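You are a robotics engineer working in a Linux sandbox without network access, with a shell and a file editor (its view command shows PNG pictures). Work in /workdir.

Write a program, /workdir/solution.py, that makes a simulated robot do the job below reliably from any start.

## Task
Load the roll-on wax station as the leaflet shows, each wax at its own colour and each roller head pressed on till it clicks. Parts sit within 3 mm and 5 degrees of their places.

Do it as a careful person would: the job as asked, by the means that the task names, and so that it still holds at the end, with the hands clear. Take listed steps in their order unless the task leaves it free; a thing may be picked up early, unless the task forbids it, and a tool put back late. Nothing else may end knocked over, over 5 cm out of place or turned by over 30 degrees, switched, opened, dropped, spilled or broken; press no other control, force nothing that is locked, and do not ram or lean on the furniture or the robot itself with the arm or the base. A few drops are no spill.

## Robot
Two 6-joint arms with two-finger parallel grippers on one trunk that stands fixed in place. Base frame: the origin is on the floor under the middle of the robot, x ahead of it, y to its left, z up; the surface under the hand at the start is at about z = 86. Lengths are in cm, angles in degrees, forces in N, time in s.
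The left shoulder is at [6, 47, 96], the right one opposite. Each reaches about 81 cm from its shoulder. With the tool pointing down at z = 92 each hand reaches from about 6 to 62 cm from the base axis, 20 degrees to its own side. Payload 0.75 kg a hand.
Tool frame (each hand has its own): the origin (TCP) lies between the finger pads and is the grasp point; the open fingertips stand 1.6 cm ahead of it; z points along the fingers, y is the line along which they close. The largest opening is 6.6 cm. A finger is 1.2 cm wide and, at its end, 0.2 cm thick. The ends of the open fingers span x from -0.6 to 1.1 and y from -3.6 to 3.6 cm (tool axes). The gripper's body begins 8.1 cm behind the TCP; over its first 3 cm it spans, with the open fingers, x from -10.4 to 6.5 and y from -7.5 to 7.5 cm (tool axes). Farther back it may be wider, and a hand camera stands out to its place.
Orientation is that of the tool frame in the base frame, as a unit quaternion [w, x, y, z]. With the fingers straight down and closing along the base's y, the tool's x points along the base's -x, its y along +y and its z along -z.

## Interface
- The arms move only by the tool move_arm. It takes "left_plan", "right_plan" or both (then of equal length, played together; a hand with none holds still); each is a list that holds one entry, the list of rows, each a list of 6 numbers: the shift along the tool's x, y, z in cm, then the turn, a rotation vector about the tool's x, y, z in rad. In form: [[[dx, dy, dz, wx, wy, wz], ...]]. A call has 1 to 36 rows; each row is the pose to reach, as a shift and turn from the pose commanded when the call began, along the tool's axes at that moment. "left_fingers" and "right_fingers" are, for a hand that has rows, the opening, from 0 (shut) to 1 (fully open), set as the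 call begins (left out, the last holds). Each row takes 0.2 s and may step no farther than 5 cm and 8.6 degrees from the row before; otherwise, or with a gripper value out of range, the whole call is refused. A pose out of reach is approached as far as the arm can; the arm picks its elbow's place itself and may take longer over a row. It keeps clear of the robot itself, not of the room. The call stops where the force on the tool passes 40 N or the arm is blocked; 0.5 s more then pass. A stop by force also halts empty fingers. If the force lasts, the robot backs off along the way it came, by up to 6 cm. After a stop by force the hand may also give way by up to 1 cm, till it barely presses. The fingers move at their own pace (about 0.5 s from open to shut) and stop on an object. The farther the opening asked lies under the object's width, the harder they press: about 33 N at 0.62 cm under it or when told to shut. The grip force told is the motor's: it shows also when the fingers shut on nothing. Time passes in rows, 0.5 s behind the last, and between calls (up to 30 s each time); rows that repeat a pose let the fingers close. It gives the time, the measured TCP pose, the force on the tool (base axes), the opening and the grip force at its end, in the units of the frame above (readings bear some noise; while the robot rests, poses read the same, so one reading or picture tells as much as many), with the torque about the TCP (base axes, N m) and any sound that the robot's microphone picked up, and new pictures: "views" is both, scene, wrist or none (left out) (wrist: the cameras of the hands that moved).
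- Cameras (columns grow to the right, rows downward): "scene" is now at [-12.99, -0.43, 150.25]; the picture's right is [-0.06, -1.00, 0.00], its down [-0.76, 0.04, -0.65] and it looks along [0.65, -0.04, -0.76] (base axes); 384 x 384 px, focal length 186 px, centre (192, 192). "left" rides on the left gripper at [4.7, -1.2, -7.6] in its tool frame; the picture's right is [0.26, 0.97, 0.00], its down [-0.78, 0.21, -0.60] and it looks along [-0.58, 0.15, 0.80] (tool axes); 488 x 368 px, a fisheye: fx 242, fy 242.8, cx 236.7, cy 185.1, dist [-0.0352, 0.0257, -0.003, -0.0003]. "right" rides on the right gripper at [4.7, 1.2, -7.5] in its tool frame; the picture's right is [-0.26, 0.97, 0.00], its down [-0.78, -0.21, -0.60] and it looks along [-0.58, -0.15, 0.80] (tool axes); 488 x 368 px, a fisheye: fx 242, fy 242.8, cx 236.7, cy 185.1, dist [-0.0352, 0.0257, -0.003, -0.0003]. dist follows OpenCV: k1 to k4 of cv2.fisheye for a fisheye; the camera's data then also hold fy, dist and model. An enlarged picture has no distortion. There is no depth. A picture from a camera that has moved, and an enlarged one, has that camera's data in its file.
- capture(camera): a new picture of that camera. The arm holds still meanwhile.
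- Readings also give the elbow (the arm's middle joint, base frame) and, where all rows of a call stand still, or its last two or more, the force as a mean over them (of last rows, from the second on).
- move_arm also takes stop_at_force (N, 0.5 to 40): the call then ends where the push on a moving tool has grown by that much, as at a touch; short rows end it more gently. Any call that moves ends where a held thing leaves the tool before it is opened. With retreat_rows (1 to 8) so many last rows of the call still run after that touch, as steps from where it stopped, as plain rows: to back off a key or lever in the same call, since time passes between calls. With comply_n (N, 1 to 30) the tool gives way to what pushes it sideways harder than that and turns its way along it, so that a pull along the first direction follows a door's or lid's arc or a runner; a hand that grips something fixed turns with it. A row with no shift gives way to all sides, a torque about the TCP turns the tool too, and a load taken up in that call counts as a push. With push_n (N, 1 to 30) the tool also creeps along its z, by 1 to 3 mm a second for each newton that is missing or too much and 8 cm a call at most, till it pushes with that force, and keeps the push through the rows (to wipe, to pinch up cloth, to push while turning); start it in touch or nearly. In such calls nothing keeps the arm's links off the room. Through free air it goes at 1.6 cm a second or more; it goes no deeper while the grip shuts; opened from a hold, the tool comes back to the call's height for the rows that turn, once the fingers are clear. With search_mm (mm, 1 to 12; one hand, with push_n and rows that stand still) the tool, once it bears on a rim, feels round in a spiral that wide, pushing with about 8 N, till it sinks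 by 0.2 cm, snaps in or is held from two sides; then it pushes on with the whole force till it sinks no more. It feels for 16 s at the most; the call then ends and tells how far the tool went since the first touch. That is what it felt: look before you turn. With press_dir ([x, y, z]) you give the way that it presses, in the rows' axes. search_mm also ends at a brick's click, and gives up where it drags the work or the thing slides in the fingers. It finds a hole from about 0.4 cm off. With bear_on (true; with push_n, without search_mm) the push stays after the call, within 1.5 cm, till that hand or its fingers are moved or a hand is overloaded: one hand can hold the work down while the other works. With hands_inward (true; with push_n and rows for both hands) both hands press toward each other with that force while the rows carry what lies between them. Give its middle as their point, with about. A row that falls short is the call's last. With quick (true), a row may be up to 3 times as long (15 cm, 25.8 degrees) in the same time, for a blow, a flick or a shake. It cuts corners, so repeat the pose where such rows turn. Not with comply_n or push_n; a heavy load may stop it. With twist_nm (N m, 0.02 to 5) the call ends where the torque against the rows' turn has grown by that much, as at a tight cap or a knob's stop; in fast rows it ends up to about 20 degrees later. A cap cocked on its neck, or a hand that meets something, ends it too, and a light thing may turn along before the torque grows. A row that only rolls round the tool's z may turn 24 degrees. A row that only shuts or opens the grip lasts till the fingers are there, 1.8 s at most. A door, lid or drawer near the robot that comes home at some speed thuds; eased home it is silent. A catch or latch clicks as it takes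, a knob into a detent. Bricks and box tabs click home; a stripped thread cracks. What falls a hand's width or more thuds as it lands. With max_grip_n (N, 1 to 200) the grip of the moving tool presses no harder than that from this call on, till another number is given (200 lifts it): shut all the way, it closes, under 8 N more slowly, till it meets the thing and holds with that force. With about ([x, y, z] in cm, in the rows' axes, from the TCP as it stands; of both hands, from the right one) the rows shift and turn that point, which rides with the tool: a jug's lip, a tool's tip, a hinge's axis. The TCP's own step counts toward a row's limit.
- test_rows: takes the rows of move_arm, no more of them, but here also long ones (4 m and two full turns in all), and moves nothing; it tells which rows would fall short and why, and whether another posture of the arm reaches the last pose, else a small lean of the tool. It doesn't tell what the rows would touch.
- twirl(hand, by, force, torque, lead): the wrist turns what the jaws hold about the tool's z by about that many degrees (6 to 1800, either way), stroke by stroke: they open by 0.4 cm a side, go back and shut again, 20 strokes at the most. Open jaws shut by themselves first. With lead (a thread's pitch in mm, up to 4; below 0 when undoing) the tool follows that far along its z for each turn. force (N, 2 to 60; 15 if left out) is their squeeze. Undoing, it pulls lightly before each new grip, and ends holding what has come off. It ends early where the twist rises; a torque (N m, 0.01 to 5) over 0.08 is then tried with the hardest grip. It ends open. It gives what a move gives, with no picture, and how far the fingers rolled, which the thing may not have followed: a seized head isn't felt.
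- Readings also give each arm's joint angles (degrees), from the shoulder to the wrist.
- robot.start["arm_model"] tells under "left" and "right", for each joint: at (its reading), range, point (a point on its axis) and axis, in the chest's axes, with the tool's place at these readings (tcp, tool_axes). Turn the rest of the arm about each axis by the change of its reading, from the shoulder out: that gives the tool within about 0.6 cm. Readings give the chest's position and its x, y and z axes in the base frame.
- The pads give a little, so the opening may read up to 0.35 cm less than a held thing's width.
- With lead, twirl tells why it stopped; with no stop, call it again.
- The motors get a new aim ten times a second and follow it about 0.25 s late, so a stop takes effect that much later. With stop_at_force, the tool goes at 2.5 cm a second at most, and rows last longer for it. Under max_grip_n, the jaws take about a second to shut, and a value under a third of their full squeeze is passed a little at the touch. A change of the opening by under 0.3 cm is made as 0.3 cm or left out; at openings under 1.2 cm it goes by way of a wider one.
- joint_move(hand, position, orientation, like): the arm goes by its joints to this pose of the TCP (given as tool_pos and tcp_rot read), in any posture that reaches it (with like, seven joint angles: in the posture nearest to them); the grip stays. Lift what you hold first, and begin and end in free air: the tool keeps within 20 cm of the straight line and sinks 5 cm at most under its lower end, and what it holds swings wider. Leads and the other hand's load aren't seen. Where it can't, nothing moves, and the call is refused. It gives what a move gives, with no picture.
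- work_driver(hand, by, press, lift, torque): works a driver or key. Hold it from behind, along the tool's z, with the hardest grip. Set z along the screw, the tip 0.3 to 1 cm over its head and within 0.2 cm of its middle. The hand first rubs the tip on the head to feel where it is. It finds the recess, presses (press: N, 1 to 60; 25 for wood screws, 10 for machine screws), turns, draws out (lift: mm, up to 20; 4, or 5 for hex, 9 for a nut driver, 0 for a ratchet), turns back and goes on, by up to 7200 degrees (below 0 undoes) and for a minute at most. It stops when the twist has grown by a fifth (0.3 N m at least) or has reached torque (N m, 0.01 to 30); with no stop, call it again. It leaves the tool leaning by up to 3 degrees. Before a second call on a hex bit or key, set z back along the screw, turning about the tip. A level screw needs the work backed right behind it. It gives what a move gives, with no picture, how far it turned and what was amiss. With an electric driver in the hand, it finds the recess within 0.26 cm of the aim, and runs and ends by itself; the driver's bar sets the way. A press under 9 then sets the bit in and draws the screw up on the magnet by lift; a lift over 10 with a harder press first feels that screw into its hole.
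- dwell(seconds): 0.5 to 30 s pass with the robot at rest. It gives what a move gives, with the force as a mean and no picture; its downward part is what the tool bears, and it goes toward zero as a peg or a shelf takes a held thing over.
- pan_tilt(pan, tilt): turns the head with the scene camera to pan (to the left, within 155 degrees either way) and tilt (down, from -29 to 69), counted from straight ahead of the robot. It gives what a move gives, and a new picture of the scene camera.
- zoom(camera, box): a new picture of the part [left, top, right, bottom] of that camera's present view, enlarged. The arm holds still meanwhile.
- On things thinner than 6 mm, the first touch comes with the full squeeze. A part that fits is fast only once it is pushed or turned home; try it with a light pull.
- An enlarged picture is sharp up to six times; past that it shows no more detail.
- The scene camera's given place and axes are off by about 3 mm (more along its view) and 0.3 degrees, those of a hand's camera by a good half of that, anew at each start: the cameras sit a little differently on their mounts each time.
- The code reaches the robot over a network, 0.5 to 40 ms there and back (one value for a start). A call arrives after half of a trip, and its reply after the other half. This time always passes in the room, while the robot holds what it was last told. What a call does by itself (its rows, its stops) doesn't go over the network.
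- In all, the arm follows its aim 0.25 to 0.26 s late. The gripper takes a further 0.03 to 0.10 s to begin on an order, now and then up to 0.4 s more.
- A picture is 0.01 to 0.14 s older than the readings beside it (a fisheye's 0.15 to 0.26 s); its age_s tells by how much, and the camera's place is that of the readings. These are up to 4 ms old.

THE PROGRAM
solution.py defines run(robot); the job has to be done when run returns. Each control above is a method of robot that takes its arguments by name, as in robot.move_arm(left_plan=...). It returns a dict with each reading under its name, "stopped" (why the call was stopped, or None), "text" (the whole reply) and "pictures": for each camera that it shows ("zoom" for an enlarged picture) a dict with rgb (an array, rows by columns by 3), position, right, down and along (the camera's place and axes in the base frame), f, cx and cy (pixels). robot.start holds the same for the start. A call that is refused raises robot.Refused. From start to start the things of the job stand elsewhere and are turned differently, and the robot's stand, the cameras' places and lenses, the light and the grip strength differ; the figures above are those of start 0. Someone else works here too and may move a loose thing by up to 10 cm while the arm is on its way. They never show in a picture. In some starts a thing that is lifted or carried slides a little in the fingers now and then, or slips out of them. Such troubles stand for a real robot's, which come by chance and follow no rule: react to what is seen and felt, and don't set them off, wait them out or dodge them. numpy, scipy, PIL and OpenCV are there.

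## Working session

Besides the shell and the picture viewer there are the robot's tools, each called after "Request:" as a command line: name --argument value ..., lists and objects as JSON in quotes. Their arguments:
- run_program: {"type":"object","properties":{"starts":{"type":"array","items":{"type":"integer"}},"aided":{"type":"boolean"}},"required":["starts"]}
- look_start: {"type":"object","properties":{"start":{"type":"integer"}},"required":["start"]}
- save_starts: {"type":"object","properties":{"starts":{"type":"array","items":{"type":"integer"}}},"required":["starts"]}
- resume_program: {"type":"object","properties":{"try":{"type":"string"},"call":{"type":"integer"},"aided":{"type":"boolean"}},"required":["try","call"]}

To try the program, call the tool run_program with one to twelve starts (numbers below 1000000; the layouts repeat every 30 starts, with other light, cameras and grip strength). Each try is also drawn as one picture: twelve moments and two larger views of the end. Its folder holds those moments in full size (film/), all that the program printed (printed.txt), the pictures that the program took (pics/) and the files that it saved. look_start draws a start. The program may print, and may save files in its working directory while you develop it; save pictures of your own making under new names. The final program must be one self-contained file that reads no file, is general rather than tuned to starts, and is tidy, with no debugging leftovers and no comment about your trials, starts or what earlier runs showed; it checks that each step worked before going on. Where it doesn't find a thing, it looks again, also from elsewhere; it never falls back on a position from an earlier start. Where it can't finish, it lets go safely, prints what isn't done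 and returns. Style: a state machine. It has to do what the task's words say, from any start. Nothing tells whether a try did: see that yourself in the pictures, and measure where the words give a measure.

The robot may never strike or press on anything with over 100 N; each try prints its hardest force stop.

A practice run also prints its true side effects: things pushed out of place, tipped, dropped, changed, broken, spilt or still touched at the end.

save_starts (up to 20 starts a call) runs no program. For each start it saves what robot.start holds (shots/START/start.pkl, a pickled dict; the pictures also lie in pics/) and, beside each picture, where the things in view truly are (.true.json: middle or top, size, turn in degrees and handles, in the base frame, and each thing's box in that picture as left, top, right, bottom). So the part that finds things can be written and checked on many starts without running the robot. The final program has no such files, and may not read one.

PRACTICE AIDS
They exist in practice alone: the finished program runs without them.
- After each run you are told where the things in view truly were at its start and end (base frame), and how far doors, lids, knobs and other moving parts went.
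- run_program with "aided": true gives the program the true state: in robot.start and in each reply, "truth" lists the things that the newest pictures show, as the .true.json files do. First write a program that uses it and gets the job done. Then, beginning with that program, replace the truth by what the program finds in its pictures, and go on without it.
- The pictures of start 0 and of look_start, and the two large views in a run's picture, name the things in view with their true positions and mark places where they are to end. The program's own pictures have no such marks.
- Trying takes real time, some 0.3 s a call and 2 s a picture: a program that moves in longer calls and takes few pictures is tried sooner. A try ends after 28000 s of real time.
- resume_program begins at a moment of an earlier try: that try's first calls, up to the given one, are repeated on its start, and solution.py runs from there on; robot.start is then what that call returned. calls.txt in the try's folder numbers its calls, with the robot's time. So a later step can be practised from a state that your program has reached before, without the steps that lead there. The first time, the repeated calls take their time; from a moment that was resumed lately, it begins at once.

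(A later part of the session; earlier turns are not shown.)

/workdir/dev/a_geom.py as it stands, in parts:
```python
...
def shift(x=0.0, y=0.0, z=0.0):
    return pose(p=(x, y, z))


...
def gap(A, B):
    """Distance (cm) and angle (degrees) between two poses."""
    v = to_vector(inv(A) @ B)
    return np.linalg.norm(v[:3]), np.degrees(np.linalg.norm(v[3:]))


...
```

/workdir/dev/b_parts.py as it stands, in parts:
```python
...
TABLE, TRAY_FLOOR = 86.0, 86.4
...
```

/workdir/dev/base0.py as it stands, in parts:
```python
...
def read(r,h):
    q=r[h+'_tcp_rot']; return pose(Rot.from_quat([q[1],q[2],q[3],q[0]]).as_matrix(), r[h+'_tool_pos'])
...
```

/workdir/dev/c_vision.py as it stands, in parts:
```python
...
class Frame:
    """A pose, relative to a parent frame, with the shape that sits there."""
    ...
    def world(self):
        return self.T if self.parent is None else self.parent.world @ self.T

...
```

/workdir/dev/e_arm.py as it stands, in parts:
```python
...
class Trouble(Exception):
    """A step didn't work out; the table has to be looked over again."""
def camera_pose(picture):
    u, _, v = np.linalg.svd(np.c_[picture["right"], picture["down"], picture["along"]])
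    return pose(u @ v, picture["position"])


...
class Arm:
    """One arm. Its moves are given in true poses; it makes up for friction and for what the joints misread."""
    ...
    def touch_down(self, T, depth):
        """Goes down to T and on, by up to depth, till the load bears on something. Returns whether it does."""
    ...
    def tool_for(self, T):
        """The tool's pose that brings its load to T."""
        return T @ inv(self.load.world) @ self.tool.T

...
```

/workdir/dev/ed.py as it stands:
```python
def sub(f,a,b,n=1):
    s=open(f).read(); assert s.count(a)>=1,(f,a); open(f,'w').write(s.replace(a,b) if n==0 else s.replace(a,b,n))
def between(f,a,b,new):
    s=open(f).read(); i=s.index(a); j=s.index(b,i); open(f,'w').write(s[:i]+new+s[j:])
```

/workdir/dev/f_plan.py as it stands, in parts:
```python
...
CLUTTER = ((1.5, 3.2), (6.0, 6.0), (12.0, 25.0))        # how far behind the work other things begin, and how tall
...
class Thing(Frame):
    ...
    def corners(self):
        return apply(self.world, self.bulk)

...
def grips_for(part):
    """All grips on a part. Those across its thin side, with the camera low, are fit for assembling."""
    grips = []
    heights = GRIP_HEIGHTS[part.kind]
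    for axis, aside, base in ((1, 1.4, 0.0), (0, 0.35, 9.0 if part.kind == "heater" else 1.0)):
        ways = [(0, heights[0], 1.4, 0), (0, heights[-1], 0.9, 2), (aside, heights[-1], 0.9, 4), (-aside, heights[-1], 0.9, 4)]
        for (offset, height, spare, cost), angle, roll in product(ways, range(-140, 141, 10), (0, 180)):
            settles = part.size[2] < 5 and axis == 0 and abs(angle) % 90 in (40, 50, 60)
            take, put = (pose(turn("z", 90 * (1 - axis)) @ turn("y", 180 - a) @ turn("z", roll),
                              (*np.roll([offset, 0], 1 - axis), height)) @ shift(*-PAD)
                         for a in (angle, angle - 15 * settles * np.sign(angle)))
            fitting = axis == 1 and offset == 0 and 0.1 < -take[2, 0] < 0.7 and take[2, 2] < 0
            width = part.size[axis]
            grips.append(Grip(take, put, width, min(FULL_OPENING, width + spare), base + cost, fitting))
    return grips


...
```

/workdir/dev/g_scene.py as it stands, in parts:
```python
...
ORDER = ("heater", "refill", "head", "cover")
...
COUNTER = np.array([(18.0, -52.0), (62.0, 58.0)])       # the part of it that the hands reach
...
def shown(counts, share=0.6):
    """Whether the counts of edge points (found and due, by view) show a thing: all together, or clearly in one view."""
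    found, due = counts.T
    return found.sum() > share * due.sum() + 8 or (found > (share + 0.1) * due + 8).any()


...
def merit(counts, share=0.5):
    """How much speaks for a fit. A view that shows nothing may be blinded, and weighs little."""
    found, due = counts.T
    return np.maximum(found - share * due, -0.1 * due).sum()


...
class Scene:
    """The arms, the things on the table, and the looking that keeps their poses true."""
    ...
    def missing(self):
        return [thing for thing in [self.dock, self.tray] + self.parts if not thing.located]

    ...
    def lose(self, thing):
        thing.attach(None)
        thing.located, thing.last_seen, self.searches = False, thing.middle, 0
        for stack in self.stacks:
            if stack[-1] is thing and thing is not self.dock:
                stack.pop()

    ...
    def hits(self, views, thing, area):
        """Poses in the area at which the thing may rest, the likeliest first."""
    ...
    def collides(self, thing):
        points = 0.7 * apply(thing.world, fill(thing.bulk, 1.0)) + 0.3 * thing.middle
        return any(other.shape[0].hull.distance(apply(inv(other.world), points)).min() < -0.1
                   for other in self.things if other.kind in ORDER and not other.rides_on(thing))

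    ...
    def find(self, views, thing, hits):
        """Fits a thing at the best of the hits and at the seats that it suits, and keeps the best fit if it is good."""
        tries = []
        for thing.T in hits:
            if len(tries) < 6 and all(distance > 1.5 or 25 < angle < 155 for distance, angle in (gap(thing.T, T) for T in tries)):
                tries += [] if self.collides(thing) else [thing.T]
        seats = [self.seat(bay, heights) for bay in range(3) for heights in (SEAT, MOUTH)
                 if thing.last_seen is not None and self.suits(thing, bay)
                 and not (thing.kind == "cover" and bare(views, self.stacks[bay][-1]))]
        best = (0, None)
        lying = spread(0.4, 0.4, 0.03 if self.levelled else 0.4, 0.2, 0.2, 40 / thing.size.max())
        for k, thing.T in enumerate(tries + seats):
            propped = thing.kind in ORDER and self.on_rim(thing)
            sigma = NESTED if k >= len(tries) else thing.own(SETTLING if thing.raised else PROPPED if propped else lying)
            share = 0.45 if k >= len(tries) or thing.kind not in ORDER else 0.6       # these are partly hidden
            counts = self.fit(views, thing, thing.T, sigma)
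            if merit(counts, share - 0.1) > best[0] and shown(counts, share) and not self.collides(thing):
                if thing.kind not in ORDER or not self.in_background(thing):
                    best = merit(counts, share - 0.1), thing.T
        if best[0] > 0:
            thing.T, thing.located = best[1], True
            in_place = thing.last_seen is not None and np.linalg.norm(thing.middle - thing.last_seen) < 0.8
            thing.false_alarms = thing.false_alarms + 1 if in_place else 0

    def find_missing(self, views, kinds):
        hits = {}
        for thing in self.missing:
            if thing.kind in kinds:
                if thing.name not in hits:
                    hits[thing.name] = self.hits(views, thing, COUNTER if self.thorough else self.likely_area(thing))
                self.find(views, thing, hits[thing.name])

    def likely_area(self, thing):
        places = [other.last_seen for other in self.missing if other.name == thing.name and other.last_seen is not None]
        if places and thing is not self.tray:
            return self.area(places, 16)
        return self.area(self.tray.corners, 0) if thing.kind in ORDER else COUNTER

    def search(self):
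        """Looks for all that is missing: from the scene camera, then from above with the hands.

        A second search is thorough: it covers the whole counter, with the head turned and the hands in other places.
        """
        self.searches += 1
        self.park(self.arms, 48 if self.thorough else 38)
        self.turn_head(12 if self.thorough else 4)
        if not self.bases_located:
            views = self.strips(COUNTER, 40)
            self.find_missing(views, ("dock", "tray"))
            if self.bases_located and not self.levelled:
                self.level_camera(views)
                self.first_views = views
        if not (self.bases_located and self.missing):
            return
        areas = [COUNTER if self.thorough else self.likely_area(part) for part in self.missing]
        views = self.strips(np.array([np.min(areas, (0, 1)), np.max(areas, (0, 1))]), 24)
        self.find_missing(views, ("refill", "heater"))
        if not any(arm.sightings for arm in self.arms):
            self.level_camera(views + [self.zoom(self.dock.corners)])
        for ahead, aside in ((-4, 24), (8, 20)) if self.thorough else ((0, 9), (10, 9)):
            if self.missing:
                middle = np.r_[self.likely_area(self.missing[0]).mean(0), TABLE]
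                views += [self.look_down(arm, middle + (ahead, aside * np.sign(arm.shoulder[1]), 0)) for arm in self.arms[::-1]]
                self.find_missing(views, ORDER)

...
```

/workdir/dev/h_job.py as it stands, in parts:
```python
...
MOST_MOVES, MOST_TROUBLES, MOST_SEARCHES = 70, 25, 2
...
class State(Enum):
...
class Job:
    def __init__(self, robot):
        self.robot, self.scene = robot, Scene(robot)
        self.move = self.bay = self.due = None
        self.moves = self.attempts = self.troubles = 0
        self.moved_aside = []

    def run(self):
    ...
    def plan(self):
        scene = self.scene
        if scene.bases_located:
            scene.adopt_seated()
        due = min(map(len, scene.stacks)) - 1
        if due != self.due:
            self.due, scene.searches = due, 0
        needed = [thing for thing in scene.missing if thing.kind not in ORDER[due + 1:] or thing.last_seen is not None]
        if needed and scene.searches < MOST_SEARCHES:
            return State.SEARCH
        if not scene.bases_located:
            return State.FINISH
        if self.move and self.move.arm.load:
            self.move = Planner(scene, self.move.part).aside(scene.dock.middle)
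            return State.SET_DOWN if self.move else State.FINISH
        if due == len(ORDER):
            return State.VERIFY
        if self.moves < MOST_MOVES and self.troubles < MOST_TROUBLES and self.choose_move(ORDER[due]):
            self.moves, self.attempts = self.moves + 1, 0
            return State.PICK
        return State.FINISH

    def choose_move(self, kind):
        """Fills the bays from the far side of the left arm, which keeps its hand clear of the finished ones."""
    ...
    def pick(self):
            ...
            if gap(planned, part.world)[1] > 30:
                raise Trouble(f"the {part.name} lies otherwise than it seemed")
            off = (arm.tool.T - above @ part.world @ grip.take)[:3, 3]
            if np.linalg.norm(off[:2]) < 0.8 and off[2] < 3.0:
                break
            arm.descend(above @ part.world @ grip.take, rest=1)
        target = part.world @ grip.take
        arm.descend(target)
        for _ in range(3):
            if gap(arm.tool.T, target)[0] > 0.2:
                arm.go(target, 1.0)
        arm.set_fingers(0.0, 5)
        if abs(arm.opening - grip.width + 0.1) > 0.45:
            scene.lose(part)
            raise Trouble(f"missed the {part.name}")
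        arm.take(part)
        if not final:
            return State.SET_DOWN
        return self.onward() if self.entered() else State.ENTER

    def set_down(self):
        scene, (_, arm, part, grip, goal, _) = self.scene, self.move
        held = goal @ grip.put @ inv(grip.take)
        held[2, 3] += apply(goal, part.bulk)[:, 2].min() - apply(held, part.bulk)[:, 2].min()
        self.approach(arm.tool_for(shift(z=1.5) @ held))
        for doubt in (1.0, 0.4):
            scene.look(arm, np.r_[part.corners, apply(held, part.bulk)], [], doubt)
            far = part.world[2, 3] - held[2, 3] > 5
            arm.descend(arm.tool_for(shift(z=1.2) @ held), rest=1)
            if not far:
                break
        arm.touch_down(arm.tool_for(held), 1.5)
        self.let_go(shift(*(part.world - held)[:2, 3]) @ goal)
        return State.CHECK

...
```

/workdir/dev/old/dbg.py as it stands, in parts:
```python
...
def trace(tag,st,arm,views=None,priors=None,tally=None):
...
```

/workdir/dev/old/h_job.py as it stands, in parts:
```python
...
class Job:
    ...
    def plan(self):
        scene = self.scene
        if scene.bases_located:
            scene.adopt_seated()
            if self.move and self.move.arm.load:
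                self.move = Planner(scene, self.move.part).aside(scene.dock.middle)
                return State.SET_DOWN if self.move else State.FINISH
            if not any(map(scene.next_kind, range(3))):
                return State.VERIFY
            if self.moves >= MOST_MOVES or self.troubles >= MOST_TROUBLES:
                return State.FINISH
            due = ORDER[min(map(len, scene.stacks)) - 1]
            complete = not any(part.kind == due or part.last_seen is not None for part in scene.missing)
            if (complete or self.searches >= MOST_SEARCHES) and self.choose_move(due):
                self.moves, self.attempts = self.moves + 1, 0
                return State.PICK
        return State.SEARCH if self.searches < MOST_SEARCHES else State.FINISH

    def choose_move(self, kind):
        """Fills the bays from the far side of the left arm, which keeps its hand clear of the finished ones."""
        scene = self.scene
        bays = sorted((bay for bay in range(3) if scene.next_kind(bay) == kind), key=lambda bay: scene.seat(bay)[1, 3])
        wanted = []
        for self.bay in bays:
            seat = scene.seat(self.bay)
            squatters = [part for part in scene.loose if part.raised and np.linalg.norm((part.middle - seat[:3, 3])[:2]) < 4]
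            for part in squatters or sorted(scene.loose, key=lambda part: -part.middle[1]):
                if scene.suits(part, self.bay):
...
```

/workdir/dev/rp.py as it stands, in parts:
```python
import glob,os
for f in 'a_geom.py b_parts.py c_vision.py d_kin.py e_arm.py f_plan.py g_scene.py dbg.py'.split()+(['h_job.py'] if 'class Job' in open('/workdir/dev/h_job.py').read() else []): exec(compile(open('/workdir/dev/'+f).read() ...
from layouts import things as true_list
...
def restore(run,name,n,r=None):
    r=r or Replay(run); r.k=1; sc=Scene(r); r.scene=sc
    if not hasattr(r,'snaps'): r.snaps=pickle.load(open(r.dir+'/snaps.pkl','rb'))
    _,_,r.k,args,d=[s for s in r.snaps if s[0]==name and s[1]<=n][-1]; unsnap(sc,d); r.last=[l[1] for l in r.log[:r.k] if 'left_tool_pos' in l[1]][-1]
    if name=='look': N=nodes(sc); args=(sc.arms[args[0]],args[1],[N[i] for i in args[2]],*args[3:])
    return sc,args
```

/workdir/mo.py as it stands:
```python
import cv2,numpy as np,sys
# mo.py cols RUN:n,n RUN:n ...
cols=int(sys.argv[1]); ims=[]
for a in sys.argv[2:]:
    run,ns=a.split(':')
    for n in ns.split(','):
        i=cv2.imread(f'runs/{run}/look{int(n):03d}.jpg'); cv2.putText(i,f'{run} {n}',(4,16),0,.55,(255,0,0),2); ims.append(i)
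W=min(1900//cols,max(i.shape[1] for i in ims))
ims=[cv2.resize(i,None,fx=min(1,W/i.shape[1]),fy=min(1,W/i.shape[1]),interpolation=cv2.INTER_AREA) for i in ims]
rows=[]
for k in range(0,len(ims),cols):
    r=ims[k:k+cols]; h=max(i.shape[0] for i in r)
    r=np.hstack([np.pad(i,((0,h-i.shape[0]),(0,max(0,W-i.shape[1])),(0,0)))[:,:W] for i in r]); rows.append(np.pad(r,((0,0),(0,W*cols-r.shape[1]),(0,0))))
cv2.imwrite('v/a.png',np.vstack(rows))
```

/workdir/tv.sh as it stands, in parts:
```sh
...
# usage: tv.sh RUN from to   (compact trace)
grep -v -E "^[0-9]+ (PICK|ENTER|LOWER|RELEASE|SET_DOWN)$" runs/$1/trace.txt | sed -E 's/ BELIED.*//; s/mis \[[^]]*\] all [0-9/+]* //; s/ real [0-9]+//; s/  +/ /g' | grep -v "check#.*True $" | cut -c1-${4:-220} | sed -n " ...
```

```bash
cd /workdir; python3 mo.py 1 019_start49:4,13; cp v/a.png v/b.png; python3 mo.py 1 019_start49:17
```

```text
(no output)
```

View /workdir/v/b.png

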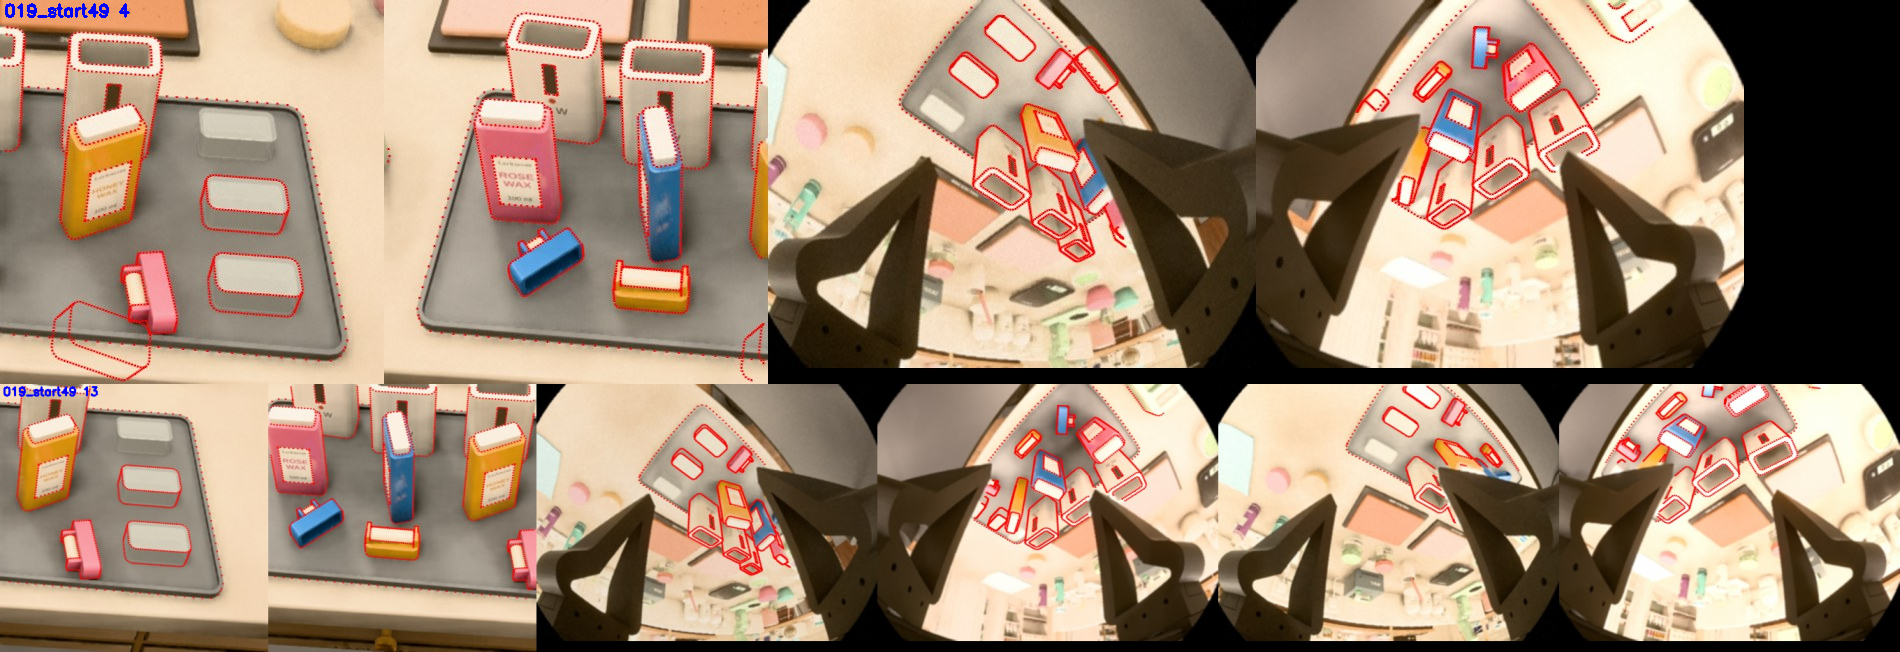

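```bash
cd /workdir/dev; cat t11.py; cat > y6.py <<'E'
exec(open('rp.py').read())
import sys
sc,args=restore(sys.argv[1],'search',int(sys.argv[2]))
_fit=Scene.fit
def fit(s,views,t,start,sigma):
    c=_fit(s,views,t,start,sigma)
    if t.kind=='cover': print('  try',start[:3,3],'->',t.middle,'up',t.world[2,:3],c.astype(int).tolist(),'merit %.0f'%merit(c,.5),shown(c,.6))
    return c
Scene.fit=fit
_find=Scene.find
def find(s,views,t,hits):
    if t.kind=='cover': print('find',[tuple(h[:2,3].round().astype(int).tolist()) for h in hits[:12]])
    _find(s,views,t,hits)
Scene.find=find
try: sc.search()
except Done: pass
print([t.name for t in sc.missing])
E
OMP_NUM_THREADS=1 python3 y6.py 019_start49 0
```

```text
exec(open('rp.py').read())
r=Replay(sys.argv[1]); sc=Scene(r); r.scene=sc; V=[]
of=Scene.find_missing
def fm(self,views,kinds):
    V[:]=views; t0=time.time(); of(self,views,kinds); print(kinds,f'{time.time()-t0:.0f}s',[t.name for t in self.missing if t.kind in kinds])
Scene.find_missing=fm
try: sc.search()
except Done: print('log ended')
d,out=errors(sc,r.n); print(d,' '.join(f'{n.replace(" ","")[:9]}:{e:.2f}/{a:.0f}' for n,e,a in out))
mont([cv2.resize(overlay(v,sc.things,sc.things,1),(int(v.size[0]*384/v.size[1]),384)) for v in V],f'/workdir/v/s{r.n}.png',3,1)
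T=refine(V,sc.things,sc.things,{sc.dock:sc.prior(sc.dock)})
for t in sc.things: print(t.name[:12],' '.join(f'{f:.0f}/{d:.0f}' for f,d in T[t] if d),end=' | ')
find [(32, -16), (26, -16), (32, -16), (26, -16), (32, -16), (32, -16), (25, -16), (32, -16), (32, -16), (25, -16), (32, -16), (32, -16)]
  try [31.94 -15.89 86.4] -> [31.82 -16.03 87.63] up [0 -.01 1] [[117, 138], [0, 0], [118, 136], [5, 8]] merit 99 True
  try [25.78 -15.89 86.4] -> [25.59 -15.89 87.63] up [0 0 1] [[115, 138], [0, 0], [112, 112], [0, 0]] merit 102 True
  try [31.94 -15.89 86.4] -> [31.82 -16.03 87.63] up [0 -.01 1] [[120, 138], [0, 0], [117, 135], [5, 8]] merit 102 True
  try [31.94 -15.89 86.4] -> [31.82 -16.02 87.63] up [.01 -.01 1] [[117, 138], [0, 0], [118, 136], [5, 8]] merit 99 True
  try [21.38 -5.33 86] -> [20.91 -5.48 87.78] up [.41 -.05 .91] [[18, 133], [2, 38], [93, 128], [32, 63]] merit 12 False
  try [24.9 -15.89 86.4] -> [25.6 -15.89 87.63] up [0 0 1] [[115, 138], [0, 0], [111, 111], [0, 0]] merit 102 True
find [(32, -16), (26, -16), (32, -16), (26, -16), (32, -16), (32, -16), (25, -16), (32, -16), (32, -16), (25, -16), (32, -16), (32, -16)]
  try [31.94 -15.89 86.4] -> [31.82 -16.03 87.63] up [0 -.01 1] [[117, 138], [0, 0], [118, 136], [5, 8]] merit 99 True
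  try [31.94 -15.89 86.4] -> [31.82 -16.03 87.63] up [0 -.01 1] [[120, 138], [0, 0], [117, 135], [5, 8]] merit 102 True
  try [31.94 -15.89 86.4] -> [31.82 -16.02 87.63] up [.01 -.01 1] [[117, 138], [0, 0], [118, 136], [5, 8]] merit 99 True
  try [21.38 -5.33 86] -> [20.91 -5.48 87.78] up [.41 -.05 .91] [[18, 133], [2, 38], [93, 128], [32, 63]] merit 12 False
  try [21.38 4.35 86] -> [20.86 4.16 88.49] up [-.01 .04 1] [[0, 0], [20, 133], [31, 56], [82, 137]] merit 3 False
  try [32.38 -18.09 86.4] -> [32.72 -18.03 87.77] up [.01 0 1] [[37, 138], [0, 0], [31, 136], [4, 27]] merit -30 False
find [(32, -16), (26, -16), (32, -16), (26, -16), (32, -16), (32, -16), (25, -16), (32, -16), (32, -16), (25, -16), (32, -16), (32, -16)]
  try [21.38 -5.33 86] -> [20.91 -5.48 87.78] up [.41 -.05 .91] [[18, 133], [2, 38], [93, 128], [32, 63]] merit 12 False
  try [21.38 4.35 86] -> [20.86 4.16 88.49] up [-.01 .04 1] [[0, 0], [20, 133], [31, 56], [82, 137]] merit 3 False
  try [26.66 16.23 86.4] -> [27.36 16.52 87.72] up [0 -0 1] [[0, 0], [33, 138], [0, 0], [9, 81]] merit -22 False
  try [21.38 4.35 86] -> [21.71 4.97 87.74] up [-.03 -.14 .99] [[0, 0], [22, 130], [20, 51], [26, 116]] merit -30 False
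  try [21.38 3.91 86] -> [21.38 4.6 86.59] up [-.11 -.02 .99] [[0, 0], [21, 114], [21, 77], [38, 136]] merit -33 False
  try [21.82 -4.89 86.4] -> [22.02 -5.09 87.34] up [-.19 .09 .98] [[21, 138], [4, 43], [34, 137], [20, 80]] merit -40 FalseTraceback (most recent call last):
  File "/workdir/dev/y6.py", line 15, in <module>
    try: sc.search()
         ~~~~~~~~~^^
  File "g_scene.py", line 404, in search
    views += [self.look_down(arm, middle + (ahead, aside * np.sign(arm.shoulder[1]), 0)) for arm in self.arms[::-1]]
              ~~~~~~~~~~~~~~^^^^^^^^^^^^^^^^^^^^^^^^^^^^^^^^^^^^^^^^^^^^^^^^^^^^^^^^^^^^
  File "g_scene.py", line 279, in look_down
    self.park([other for other in self.arms if other is not arm])
    ~~~~~~~~~^^^^^^^^^^^^^^^^^^^^^^^^^^^^^^^^^^^^^^^^^^^^^^^^^^^^
  File "g_scene.py", line 263, in park
    arm.rise(max(0.0, TABLE + (20 if arm.sightings else 29) - arm.lowest))
    ~~~~~~~~^^^^^^^^^^^^^^^^^^^^^^^^^^^^^^^^^^^^^^^^^^^^^^^^^^^^^^^^^^^^^^
  File "e_arm.py", line 205, in rise
    self.follow(lifted(self.shoulder, self.tool.T, self.cloud(), height * eased(height / 1.5)), rest=1)
    ~~~~~~~~~~~^^^^^^^^^^^^^^^^^^^^^^^^^^^^^^^^^^^^^^^^^^^^^^^^^^^^^^^^^^^^^^^^^^^^^^^^^^^^^^^^^^^^^^^^
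  File "e_arm.py", line 134, in follow
    self.send(aims + aims[-1:] * rest, opening)
    ~~~~~~~~~^^^^^^^^^^^^^^^^^^^^^^^^^^^^^^^^^^
  File "e_arm.py", line 124, in send
    raise Trouble(f"the {self.side} arm stopped: {self.reply['stopped'] or 'short of its aim'}")
Trouble: the left arm stopped: short of its aim
```

```bash
cd /workdir/dev; cat >> rp.py <<'E'
_send=Arm.send
def send(arm,aims,opening=None):
    with suppress(Trouble): _send(arm,aims,opening)
Arm.send=send
E
OMP_NUM_THREADS=1 python3 y6.py 019_start49 14 2>&1 | cut -c1-200
```

```text
find [(62, 37), (62, 37), (62, 37), (62, 37), (62, 37), (62, 37), (62, 37), (62, 37), (62, 37), (62, 37), (62, 35), (62, 35)]
  try [61.56 37.32 86] -> [61.9 37.65 87.07] up [.03 .02 1] [[0, 0], [0, 0], [97, 138], [99, 138], [94, 138], [61, 138], [88, 137]] merit 94 True
  try [61.56 37.32 86] -> [61.89 37.66 87.07] up [.02 .02 1] [[0, 0], [0, 0], [98, 138], [100, 138], [96, 138], [62, 138], [87, 137]] merit 98 True
  try [62 35.12 86] -> [61.77 35.44 87.24] up [.02 .02 1] [[0, 0], [0, 0], [79, 138], [80, 138], [72, 138], [99, 138], [56, 110]] merit 55 False
  try [62.37 36.98 87.4] -> [61.61 37.93 87.13] up [-0 1 -.01] [[0, 0], [0, 0], [120, 166], [134, 182], [136, 182], [91, 182], [113, 182]] merit 147 True
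  try [59.87 37.67 87.4] -> [61.64 37.92 87.15] up [0 1 -0] [[0, 0], [0, 0], [119, 166], [133, 182], [135, 182], [91, 182], [114, 182]] merit 145 True
  try [61.56 35.12 86] -> [61.78 35.43 87.25] up [.02 .03 1] [[0, 0], [0, 0], [87, 138], [83, 138], [72, 138], [96, 138], [62, 108]] merit 70 False
[]
```

```bash
cd /workdir/dev; grep -n "def turn_head" -A4 g_scene.py; grep -n "hits.append" -B3 -A2 g_scene.py; OMP_NUM_THREADS=1 python3 y5.py 019_start75 36 | tail -22
```

```text
158:    def turn_head(self, pan):
159-        correction = inv(camera_pose(self.lens)) @ self.camera.T
160-        self.lens = self.robot.pan_tilt(pan=pan, tilt=40)["pictures"]["scene"]
161-        self.camera.T = camera_pose(self.lens) @ correction
162-
322-            for rest in rests:
323-                thing.T = shift(x, y, TABLE) @ rest
324-                scores = scan([views[k] for k in near], [masks[k] for k in near], bodies, places - (x, y, TABLE), 0.6 * step)
325:                hits.append((scores.max(), shift(*places[scores.argmax()]) @ rest))
326-        return [T for _, T in sorted(hits, key=lambda hit: -hit[0])]
327-
cover [26.52 -27.46 87.66] yaw 85 up [-0 -0 1]
cover [32.71 -27.95 87.65] yaw 85 up [0 0 1]
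cover [38.97 -28.41 87.68] yaw 86 up [-0 -.03 1]
tray [22.02 -34.48 86] [45.67 8 86.92]
seat [39.77 34.3 87.43]
heater start grips [0 0] [inf inf]
seat grips [[7, 0], [7, 0]] [[0.20139864087104797, inf], [0.20139864087104797, inf]]
0 0 23 0.3 [-34 13 97 25 88 -127] start inf route from park True
0 0 25 0.2 [-30 9 100 18 82 -122] start inf route from park True
0 0 30 1.6 [-16 2 107 -10 69 80] start inf route from park True
0 0 79 2.1 [-38 16 94 32 95 -130] start inf route from park True
0 0 81 0.3 [-34 12 96 25 89 -127] start inf route from park True
0 0 83 0.2 [-30 8 99 18 83 -122] start inf route from park True
0 0 88 1.6 [-16 1 106 -10 71 80] start inf route from park True
1 0 27 1.6 [-16 2 107 -10 69 80] start inf route from park True
1 0 32 0.2 [-30 9 100 18 82 -122] start inf route from park True
1 0 34 0.3 [-34 13 97 25 88 -127] start inf route from park True
1 0 85 1.6 [-16 1 106 -10 71 80] start inf route from park True
1 0 90 0.2 [-30 8 99 18 83 -122] start inf route from park True
1 0 92 0.3 [-34 12 96 25 89 -127] start inf route from park True
1 0 94 2.1 [-38 16 94 32 95 -130] start inf route from park True
None 3.616353988647461
```

```bash
cd /workdir; grep -n -B9 -A6 "REPLY.*force" runs/019_start66/trace.txt | sed -E 's/ BELIED.*//; s/  +/ /g' | cut -c1-250; python3 - <<'E'
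import glob,re,numpy as np
out=[]
for f in sorted(glob.glob('/workdir/runs/01[6-9]_*/trace.txt')):
    L=open(f).read().split('\n'); st=None; name=''
    for i,l in enumerate(L):
        w=l.split()
        if len(w)==2 and w[1].isupper() and w[1]!='NOTOUCH': st=w[1]
        if len(w)>2 and w[1]=='MOVE': name=w[2] if w[3][0]=='[' else w[3]
        if 'NOTOUCH' in l: print(f.split('/')[-2],st,name,L[i-1][:90])
        if st=='SET_DOWN' and len(w)>2 and w[1]=='go' and ('steer' in L[i-1] or ' go ' in L[i-1]):
            v=np.array(re.search(r'\[(.*?)\]',L[i-1]).group(1).split(),float); out.append((f.split('/')[-2],w[0],name,v))
V=np.array([o[3] for o in out]); print(len(V),np.percentile(V[:,2],[1,5,50,95,99]))
for o in out:
    if abs(o[3][2])>.35 or np.linalg.norm(o[3][:2])>.5: print(*o)
E
```

```text
47-214 steer [.05 .03 -2.01 .13 -.18 .19] F [1.7 -1.8 8.1] w 3.62
48-214 RELEASE
49-215 go [-.04 .05 -1.98 .2 .09 .2] F [3.2 -1.8 -1.9] w 3.62
50-219 look#22 l mis [1.6 -.7 .9 -1.6 -1.4 .2] all 304/403+753/841 | heater [-0 .03 -0][.4 -.2 -.2] 101/116+142/152 | tool [.01 0 .03][.1 -.1 .2] 40/89+96/96
51-219 check#23 True 
52-219 MOVE heater [45.16 -10.06 91.3] right to [44.46 .61 86.4] tilt 30 w 6.5 cost 22.9 call 102 real 560
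53-219 PICK
54-236 check#24 True 
55-236 look#25 r mis [-.5 1.9 -2.5 1.4 1.2 -2] all 373/443+1102/1149 | heater [0 .02 .04][.2 -0 .2] 197/200+145/150 | tool [-.09 -.28 .26][.2 .6 -.4] 49/78+66/81
56:243 REPLY 113 stopped in row 3 (right hand): the force on the tool passed its limit at 43 N (the readings are from after the stop); the commanded pose is now the measured one {}
57-243 TROUBLE Trouble('the right arm stopped: stopped in row 3 (right hand): the force on the tool passed its limit at 43 N (the readings are from after the stop); the commanded pose is now the measured one')
58-243 RECOVER
59-253 check#26 True 
60-253 MOVE heater [45.16 -10.07 91.33] right to [44.46 -6.89 86.4] tilt 30 w 3.7 cost 23.0 call 120 real 591
61-253 PICK
62-262 check#27 True 
017_start17 LOWER cover 1256     steer [.15 .17 -1.14 .48 -.29 -.3] F [10.6 16 10.6] w 2.72
017_start17 LOWER cover 1272     steer [-.04 .04 -.99 -.04 -.1 .09] F [-9.6 -13.3 1] w 2.72
017_start17 LOWER cover 1287     steer [.13 .09 -1.13 .06 -.14 .01] F [5.4 8.2 6] w 2.72
018_start35 LOWER cover 922     steer [.06 .15 -1.06 .26 .07 -.15] F [-6.9 -16 -1.1] w 2.71
018_start40 LOWER refill 333     steer [.07 -.06 -8.16 -.11 -.18 -.09] F [-7.7 2.5 6.9] w 2.13
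019_start67 LOWER refill 554     steer [.12 -.09 -8.19 -.2 -.25 .03] F [4.9 -2.5 7.1] w 2.15
019_start75 SET_DOWN heater 310     go [2.94 -1.95 -1.8 -2.31 -1.53 -5.6] F [-10.4 -10.4 -2.5] w 3.63
324 [-0.2832 -0.08    0.1     0.4985  0.8493]
016_start0 761 head [-0.11  0.07  0.37  0.51 14.67  0.09]
016_start0 877 head [-0.12 -0.04 -0.45 -7.23 12.66  0.04]
016_start13 633 head [-0.07  0.11  0.49  0.32 14.59  0.05]
016_start14 565 head [-0.28  0.04  0.55  0.19 14.66 -0.06]
016_start14 678 head [-0.17  0.08  0.51  0.02 14.7   0.39]
016_start14 947 cover [ 0.02  0.04  0.37  0.23 -0.02 -0.16]
016_start2 1064 cover [ 0.13  0.19  0.37  0.58 -0.1   0.1 ]
016_start4 616 head [-0.21 -0.    0.39 -0.18 15.28  0.13]
016_start4 797 head [-1.400e-01  1.000e-02  3.600e-01  2.700e-01  1.476e+01 -1.300e-01]
016_start6 684 head [-0.19  0.03  0.42 -6.77 13.24 -0.12]
016_start6 788 head [-0.2   0.02  0.48  0.22 14.55 -0.06]
016_start7 827 head [-0.17 -0.09  0.44 -0.47 14.83  0.18]
016_start8 407 head [ 0.16  0.12  0.46 12.68 -7.88 -0.12]
016_start8 700 cover [-0.03 -0.01 -0.82  0.17  0.17  0.24]
016_start8 805 cover [ 0.07  0.04  0.53 -0.08 -0.09 -0.42]
016_start9 336 heater [ 0.33  0.1   1.65  0.29 -0.97  0.82]
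017_start1 820 cover [ 0.12  0.09  0.36  0.29  0.06 -0.51]
017_start15 705 head [-2.40e-01  1.00e-02  4.00e-01  1.20e-01  1.46e+01 -5.00e-02]
017_start16 1003 cover [ 0.1   0.07 -0.51  0.1  -0.16  0.12]
017_start17 906 head [-1.200e-01  1.000e-02  3.600e-01 -7.150e+00  1.269e+01 -9.000e-02]
017_start17 1005 head [ 0.09  0.02  0.42  0.01 -0.01 -0.13]
017_start18 270 heater [ 0.42 -0.86  2.55 -2.77  0.34  1.7 ]
017_start3 543 head [-0.22 -0.05  0.48 -0.38 14.75  0.08]
017_start3 835 head [-0.32 -0.11  0.43 -0.27 14.84 -0.11]
017_start8 601 head [-0.08  0.05  0.43  0.35 14.96 -0.23]
018_start33 500 head [-0.2  -0.06  0.41 -7.44 12.75  0.06]
018_start33 654 head [-0.14  0.02  0.48 -0.11 14.71  0.19]
018_start33 971 cover [ 0.06  0.21  0.41  0.58 -0.1  -0.13]
018_start35 799 head [-0.22  0.06  0.38 -0.09 14.73  0.22]
018_start38 383 head [-2.000e-01 -9.000e-02  6.400e-01 -1.000e-02  1.456e+01 -2.600e-01]
018_start40 936 cover [ 0.05  0.09  0.37  0.31  0.09 -0.02]
018_start41 606 head [ 0.2   0.12  0.56 12.57 -7.4   0.38]
018_start42 700 cover [ 0.03  0.06  0.36  0.25 -0.09  0.02]
018_start48 507 refill [ 0.07  0.24  0.87  0.72  0.04 -0.26]
018_start48 813 head [-9.000e-02 -1.000e-02  5.000e-01  2.000e-01  1.471e+01 -3.200e-01]
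019_start49 673 head [-0.18 -0.04  0.52 -0.12 14.57 -0.32]
019_start60 842 head [-0.13  0.05  0.99  0.07 14.56  0.17]
019_start60 958 head [-0.1  -0.02  0.78 -7.29 12.84 -0.03]
019_start62 610 head [-0.14 -0.02  0.4  -0.18 14.57  0.05]
019_start62 1029 cover [-0.03 -0.01  0.43  0.11 -0.26  0.73]
019_start63 595 head [-0.02  0.03  0.39  0.12  0.09 -0.06]
019_start63 645 head [-0.15 -0.    0.53 -0.17 14.9   0.03]
019_start63 729 cover [ 0.02  0.09  0.48  0.25 -0.03 -0.1 ]
019_start63 863 cover [ 0.05  0.07  0.4   0.22 -0.1   0.07]
019_start66 779 head [-0.29  0.14  0.4   0.25 14.81 -0.03]
019_start66 1048 cover [-0.03 -0.04  0.44 -0.05  0.09  0.15]
019_start67 935 head [-0.23  0.06  0.38  0.25 14.64  0.07]
019_start69 755 head [-0.24  0.08  0.59  0.37 14.83 -0.05]
019_start73 398 refill [-0.04  0.04  0.59  0.11  0.07 -0.28]
019_start73 793 cover [ 0.03  0.1   0.39  0.28  0.11 -0.17]
019_start73 876 cover [ 0.15  0.05  0.39  0.2  -0.26  0.1 ]
019_start73 963 cover [ 0.04  0.13  0.41  0.27 -0.46  0.47]
019_start74 559 head [-0.22  0.    0.46  0.17 14.73 -0.07]
019_start74 837 cover [-0.    0.12  0.41  0.45  0.04 -0.16]
019_start74 925 cover [ 0.07  0.08  0.38  0.36  0.21 -0.18]
019_start75 210 heater [-0.05 -0.07  0.61 -0.13 -0.01  0.13]
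019_start79 518 head [-0.17 -0.06  0.55 -0.18 14.58 -0.35]
```

```bash
cd /workdir; grep MOVE runs/019_start66/trace.txt | cut -c1-150 | head -14; for r in runs/01[689]_*; do echo -n "$(basename $r):$(grep -c MOVE $r/trace.txt)/$(grep MOVE $r/trace.txt | grep -c 'heater.*w 6.5')/$(grep MOVE $r/trace.txt | sed -E 's/.*cost ([0-9.]+).*/\1/' | sort -n | tail -1) "; done; python3 mo.py 1 019_start66:23
```

```text
122 MOVE heater [46.27 9.5 91.3] left final [45.22 27.64 87.42] tilt 30 w 3.7 cost 2.2 call 25 real 462
170 MOVE heater [45.71 -.3 91.3] left final [43.13 35.36 87.43] tilt 40 w 3.7 cost 7.8 call 65 real 509
219 MOVE heater [45.16 -10.06 91.3] right to [44.46 .61 86.4] tilt 30 w 6.5 cost 22.9 call 102 real 560
253 MOVE heater [45.16 -10.07 91.33] right to [44.46 -6.89 86.4] tilt 30 w 3.7 cost 23.0 call 120 real 591
297 MOVE heater [44.83 -6.63 91.31] left final [41.02 43.07 87.46] tilt 40 w 3.7 cost 7.9 call 156 real 638
351 MOVE azulene refill [39.07 -1.54 92] left final [45.22 27.65 89] tilt 30 w 2.2 cost 0.6 call 196 real 690
394 MOVE rose refill [39.77 8.46 92] left final [43.15 35.39 88.98] tilt 20 w 2.2 cost 0.3 call 232 real 734
434 MOVE honey refill [39.13 -12.66 92] right to [35.46 3.11 86.4] tilt 30 w 2.2 cost 6.1 call 267 real 780
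476 MOVE honey refill [35.59 3.37 92.02] left final [41.06 43.1 88.99] tilt 20 w 2.2 cost 0.6 call 301 real 823
527 MOVE azulene head [33.71 10.22 87.81] left final [45.28 27.63 99.38] tilt 20 w 2.2 cost 1.6 call 335 real 874
579 MOVE rose head [32.92 -12.24 87.51] right to [34.25 -8.69 87.5] tilt 40 w 5.0 cost 15.8 call 382 real 941
621 MOVE rose head [35.21 -9.16 87.5] right to [35.46 5.61 86.4] tilt -30 w 5.0 cost 9.8 call 412 real 981
658 MOVE rose head [35.73 5.56 87.81] left final [43.2 35.4 99.3] tilt 20 w 2.2 cost 1.6 call 445 real 1017
728 MOVE honey head [31.71 -2.22 87.57] right to [33.66 .61 86.4] tilt -30 w 5.0 cost 11.2 call 509 real 1108
016_start0:23/0/12.1 016_start12:6/0/9.6 016_start13:20/0/13.3 016_start14:20/0/11.5 016_start2:21/0/13.8 016_start4:21/0/13.9 016_start6:20/1/27.4 016_start7:27/0/16.6 016_start8:18/0/13.7 016_start9:23/0/15.9 018_start31:19/0/13.5 018_start33:21/0/14.8 018_start35:22/0/15.4 018_start38:15/0/13.3 018_start40:20/0/17.7 018_start41:23/0/13.0 018_start42:19/0/15.0 018_start45:20/0/14.7 018_start46:17/0/9.7 018_start47:22/0/12.0 018_start48:22/0/15.2 018_start49:29/0/2.2 019_start49:14/0/13.8 019_start60:25/0/12.0 019_start62:21/0/13.8 019_start63:20/0/14.8 019_start64:21/0/14.0 019_start66:21/1/23.0 019_start67:28/0/17.3 019_start69:22/0/16.0 019_start73:19/0/10.8 019_start74:19/0/13.7 019_start75:7/0/10.7 019_start79:16/0/13.8 
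```

View /workdir/v/a.png

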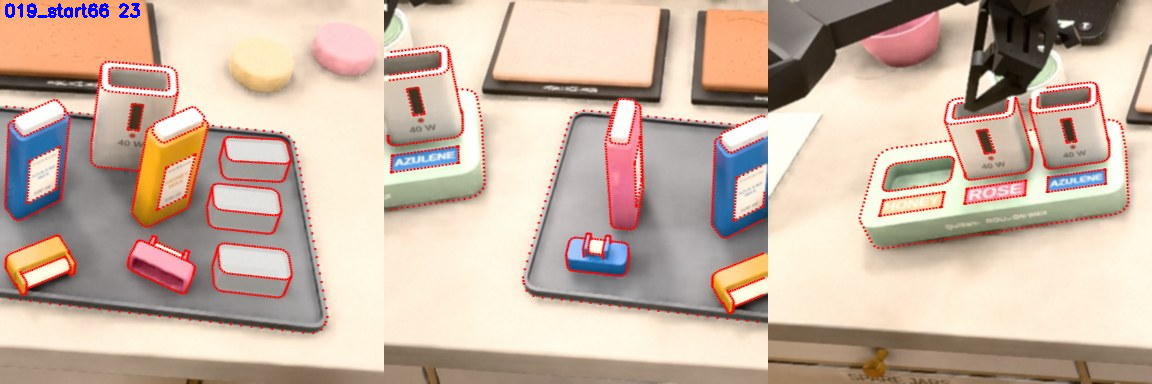

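```bash
cd /workdir/dev; python3 - <<'E'
from ed import *
sub('f_plan.py','9.0 if part.kind == "heater" else 1.0','25.0 if part.kind == "heater" else 1.0')
sub('g_scene.py','self.camera.T = camera_pose(self.lens) @ correction','self.camera = Frame(camera_pose(self.lens) @ correction)')
sub('g_scene.py','''                hits.append((scores.max(), shift(*places[scores.argmax()]) @ rest))
''','''                for _ in range(3):
                    best = places[scores.argmax()]
                    hits.append((scores.max(), shift(*best) @ rest))
                    scores[np.linalg.norm(places - best, axis=1) < 3] = -1
''')
between('g_scene.py','        for thing.T in hits:','        seats = [','''        for thing.T in hits:
            angles = [angle for distance, angle in (gap(thing.T, T) for T in tries) if distance < 3]
            if len(angles) < 3 and all(25 < angle < 155 for angle in angles) and not self.collides(thing):
                tries.append(thing.T)
            if len(tries) == (12 if self.thorough else 6):
                break
''')
sub('g_scene.py','self.hits(views, thing, COUNTER if self.thorough else self.likely_area(thing))','self.hits(views, thing, self.likely_area(thing))')
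between('g_scene.py','    def likely_area(','    def search(','''    def likely_area(self, thing):
        places = [other.last_seen for other in self.missing if other.name == thing.name and other.last_seen is not None]
        if thing.kind not in ORDER:
            return self.area(places, 16) if places and thing is self.dock and not self.thorough else COUNTER
        area = COUNTER if self.thorough else self.area(places, 16) if places else self.area(self.tray.corners, 0)
        return np.minimum(area, [self.tray.corners[:, 0].max() + CLUTTER[-1][0], np.inf])

''')
sub('g_scene.py','areas = [COUNTER if self.thorough else self.likely_area(part) for part in self.missing]','areas = [self.likely_area(part) for part in self.missing]')
sub('g_scene.py','''                middle = np.r_[self.likely_area(self.missing[0]).mean(0), TABLE]
''','''                middle = self.tray.middle if self.missing[0].last_seen is None else self.missing[0].last_seen
''')
sub('h_job.py','''        arm.touch_down(arm.tool_for(held), 1.5)
''','''        if not arm.touch_down(arm.tool_for(held), 1.5):
            raise Trouble(f"the {part.name} doesn't come to stand")
''')
sub('h_job.py','''        if self.moves < MOST_MOVES and self.troubles < MOST_TROUBLES and self.choose_move(ORDER[due]):
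            self.moves, self.attempts = self.moves + 1, 0
            return State.PICK
        return State.FINISH
''','''        if self.moves >= MOST_MOVES or self.troubles >= MOST_TROUBLES:
            return State.FINISH
        if self.choose_move(ORDER[due]):
            self.moves, self.attempts = self.moves + 1, 0
            return State.PICK
        return self.look_again(ORDER[due])

    def look_again(self, kind):
        """No move was found, so the parts of this kind may lie otherwise than they seemed. Has them sought anew, once."""
        if kind in self.doubted:
            return State.FINISH
        self.doubted.add(kind)
        for part in self.scene.loose:
            if part.kind == kind:
                self.scene.lose(part)
        self.scene.searches = MOST_SEARCHES - 1
        return State.SEARCH
''')
sub('h_job.py','        self.moved_aside = []\n','        self.moved_aside, self.doubted = [], set()\n')
E
sed -n '/def find(self/,/def find_missing/p' g_scene.py | head -14; OMP_NUM_THREADS=1 python3 y6.py 019_start49 0 2>&1 | cut -c1-200;  OMP_NUM_THREADS=1 python3 y6.py 019_start49 14 2>&1 | cut -c1-200
```

```text
    def find(self, views, thing, hits):
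        """Fits a thing at the best of the hits and at the seats that it suits, and keeps the best fit if it is good."""
        tries = []
        for thing.T in hits:
            angles = [angle for distance, angle in (gap(thing.T, T) for T in tries) if distance < 3]
            if len(angles) < 3 and all(25 < angle < 155 for angle in angles) and not self.collides(thing):
                tries.append(thing.T)
            if len(tries) == (12 if self.thorough else 6):
                break
        seats = [self.seat(bay, heights) for bay in range(3) for heights in (SEAT, MOUTH)
                 if thing.last_seen is not None and self.suits(thing, bay)
                 and not (thing.kind == "cover" and bare(views, self.stacks[bay][-1]))]
        best = (0, None)
        lying = spread(0.4, 0.4, 0.03 if self.levelled else 0.4, 0.2, 0.2, 40 / thing.size.max())
find [(32, -16), (26, -16), (32, -16), (38, -16), (38, -16), (26, -16), (32, -16), (32, -16), (38, -16), (38, -16), (25, -16), (32, -16)]
  try [31.94 -15.89 86.4] -> [31.82 -16.03 87.63] up [0 -.01 1] [[117, 138], [0, 0], [118, 136], [5, 8]] merit 99 True
  try [25.78 -15.89 86.4] -> [25.59 -15.89 87.63] up [0 0 1] [[115, 138], [0, 0], [112, 112], [0, 0]] merit 102 True
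  try [38.1 -15.89 86.4] -> [38.05 -16.17 87.62] up [0 -.01 1] [[116, 138], [0, 0], [128, 137], [63, 96]] merit 122 True
  try [31.94 -15.89 86.4] -> [31.82 -16.03 87.63] up [0 -.01 1] [[120, 138], [0, 0], [117, 135], [5, 8]] merit 102 True
  try [38.1 -15.89 86.4] -> [38.06 -16.17 87.62] up [0 -.02 1] [[118, 138], [0, 0], [127, 137], [63, 96]] merit 122 True
  try [31.94 -15.89 86.4] -> [31.82 -16.02 87.63] up [.01 -.01 1] [[117, 138], [0, 0], [118, 136], [5, 8]] merit 99 True
find [(32, -16), (26, -16), (32, -16), (38, -16), (38, -16), (26, -16), (32, -16), (32, -16), (38, -16), (38, -16), (25, -16), (32, -16)]
  try [31.94 -15.89 86.4] -> [31.82 -16.03 87.63] up [0 -.01 1] [[117, 138], [0, 0], [118, 136], [5, 8]] merit 99 True
  try [25.78 -15.89 86.4] -> [25.59 -15.89 87.63] up [0 0 1] [[115, 138], [0, 0], [112, 112], [0, 0]] merit 102 True
  try [31.94 -15.89 86.4] -> [31.82 -16.03 87.63] up [0 -.01 1] [[120, 138], [0, 0], [117, 135], [5, 8]] merit 102 True
  try [31.94 -15.89 86.4] -> [31.82 -16.02 87.63] up [.01 -.01 1] [[117, 138], [0, 0], [118, 136], [5, 8]] merit 99 True
  try [21.38 -5.33 86] -> [20.91 -5.48 87.78] up [.41 -.05 .91] [[18, 133], [2, 38], [93, 128], [32, 63]] merit 12 False
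  try [24.9 -15.89 86.4] -> [25.6 -15.89 87.63] up [0 0 1] [[115, 138], [0, 0], [111, 111], [0, 0]] merit 102 True
find [(32, -16), (26, -16), (32, -16), (38, -16), (38, -16), (26, -16), (32, -16), (32, -16), (38, -16), (38, -16), (25, -16), (32, -16)]
  try [31.94 -15.89 86.4] -> [31.82 -16.03 87.63] up [0 -.01 1] [[117, 138], [0, 0], [118, 136], [5, 8]] merit 99 True
  try [31.94 -15.89 86.4] -> [31.82 -16.03 87.63] up [0 -.01 1] [[120, 138], [0, 0], [117, 135], [5, 8]] merit 102 True
  try [31.94 -15.89 86.4] -> [31.82 -16.02 87.63] up [.01 -.01 1] [[117, 138], [0, 0], [118, 136], [5, 8]] merit 99 True
  try [21.38 -5.33 86] -> [20.91 -5.48 87.78] up [.41 -.05 .91] [[18, 133], [2, 38], [93, 128], [32, 63]] merit 12 False
  try [21.38 4.35 86] -> [20.86 4.16 88.49] up [-.01 .04 1] [[0, 0], [20, 133], [31, 56], [82, 137]] merit 3 False
  try [26.66 16.23 86.4] -> [27.36 16.52 87.72] up [0 -0 1] [[0, 0], [33, 138], [0, 0], [9, 81]] merit -22 False
[]
find [(38, -16), (38, -16), (40, -17), (37, -16), (37, -16), (39, -16), (40, -17), (40, -17), (40, -17), (38, -16), (55, 5), (39, -16)]
  try [37.8 -16.36 86.4] -> [37.93 -16.25 87.72] up [-.01 -0 1] [[99, 138], [108, 138], [102, 138], [0, 0], [0, 0], [113, 138], [32, 50]] merit 153 True
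  try [40 -16.8 89] -> [39.83 -16.89 87.79] up [-.01 .02 -1] [[90, 138], [90, 138], [84, 120], [0, 0], [0, 0], [44, 138], [20, 55]] merit 47 False
  try [36.51 -16.25 87.8] -> [37.64 -16.25 88.06] up [-.01 1 .04] [[130, 182], [138, 182], [129, 182], [0, 0], [0, 0], [128, 182], [41, 83]] merit 160 True
  try [54.96 4.76 88.6] -> [55.18 4.76 87.46] up [0 -.02 -1] [[0, 0], [102, 138], [98, 138], [61, 77], [0, 0], [69, 139], [60, 100]] merit 94 True
  try [49.24 35.12 86] -> [49.11 35.19 87.32] up [.01 -.02 1] [[0, 0], [0, 0], [32, 82], [57, 137], [50, 137], [31, 108], [37, 136]] merit -58 False
  try [53.2 -33.52 86] -> [53.47 -33.43 87.24] up [.01 -.01 1] [[46, 138], [53, 138], [0, 0], [0, 0], [0, 0], [26, 65], [71, 137]] merit -32 False
  try [19.76 -13.72 88.6] -> [19.61 -13.73 87.12] up [0 -.02 -1] [[83, 139], [75, 139], [81, 139], [0, 0], [0, 0], [63, 106], [0, 0]] merit 40 False
  try [52.32 35.56 88.6] -> [51.99 35.6 87.18] up [-.01 -.01 -1] [[0, 0], [0, 0], [51, 97], [62, 139], [64, 139], [51, 74], [34, 137]] merit -10 False
  try [49.68 34.24 86] -> [49.43 34.37 87.37] up [0 -.01 1] [[0, 0], [0, 0], [30, 93], [43, 138], [41, 138], [0, 102], [37, 138]] merit -61 False
  try [19.32 12.68 86] -> [19.5 13.01 87.25] up [0 .01 1] [[0, 0], [0, 0], [79, 138], [75, 138], [0, 0], [0, 0], [72, 129]] merit 24 False
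  try [53.64 -32.64 86] -> [54.03 -33.04 87.22] up [.01 -.01 1] [[62, 137], [50, 137], [0, 0], [0, 0], [0, 0], [15, 53], [54, 138]] merit -39 False
  try [53.64 -33.08 86] -> [53.79 -33.14 87.19] up [0 -.01 1] [[58, 137], [54, 137], [0, 0], [0, 0], [0, 0], [28, 64], [45, 138]] merit -42 False
[]
```

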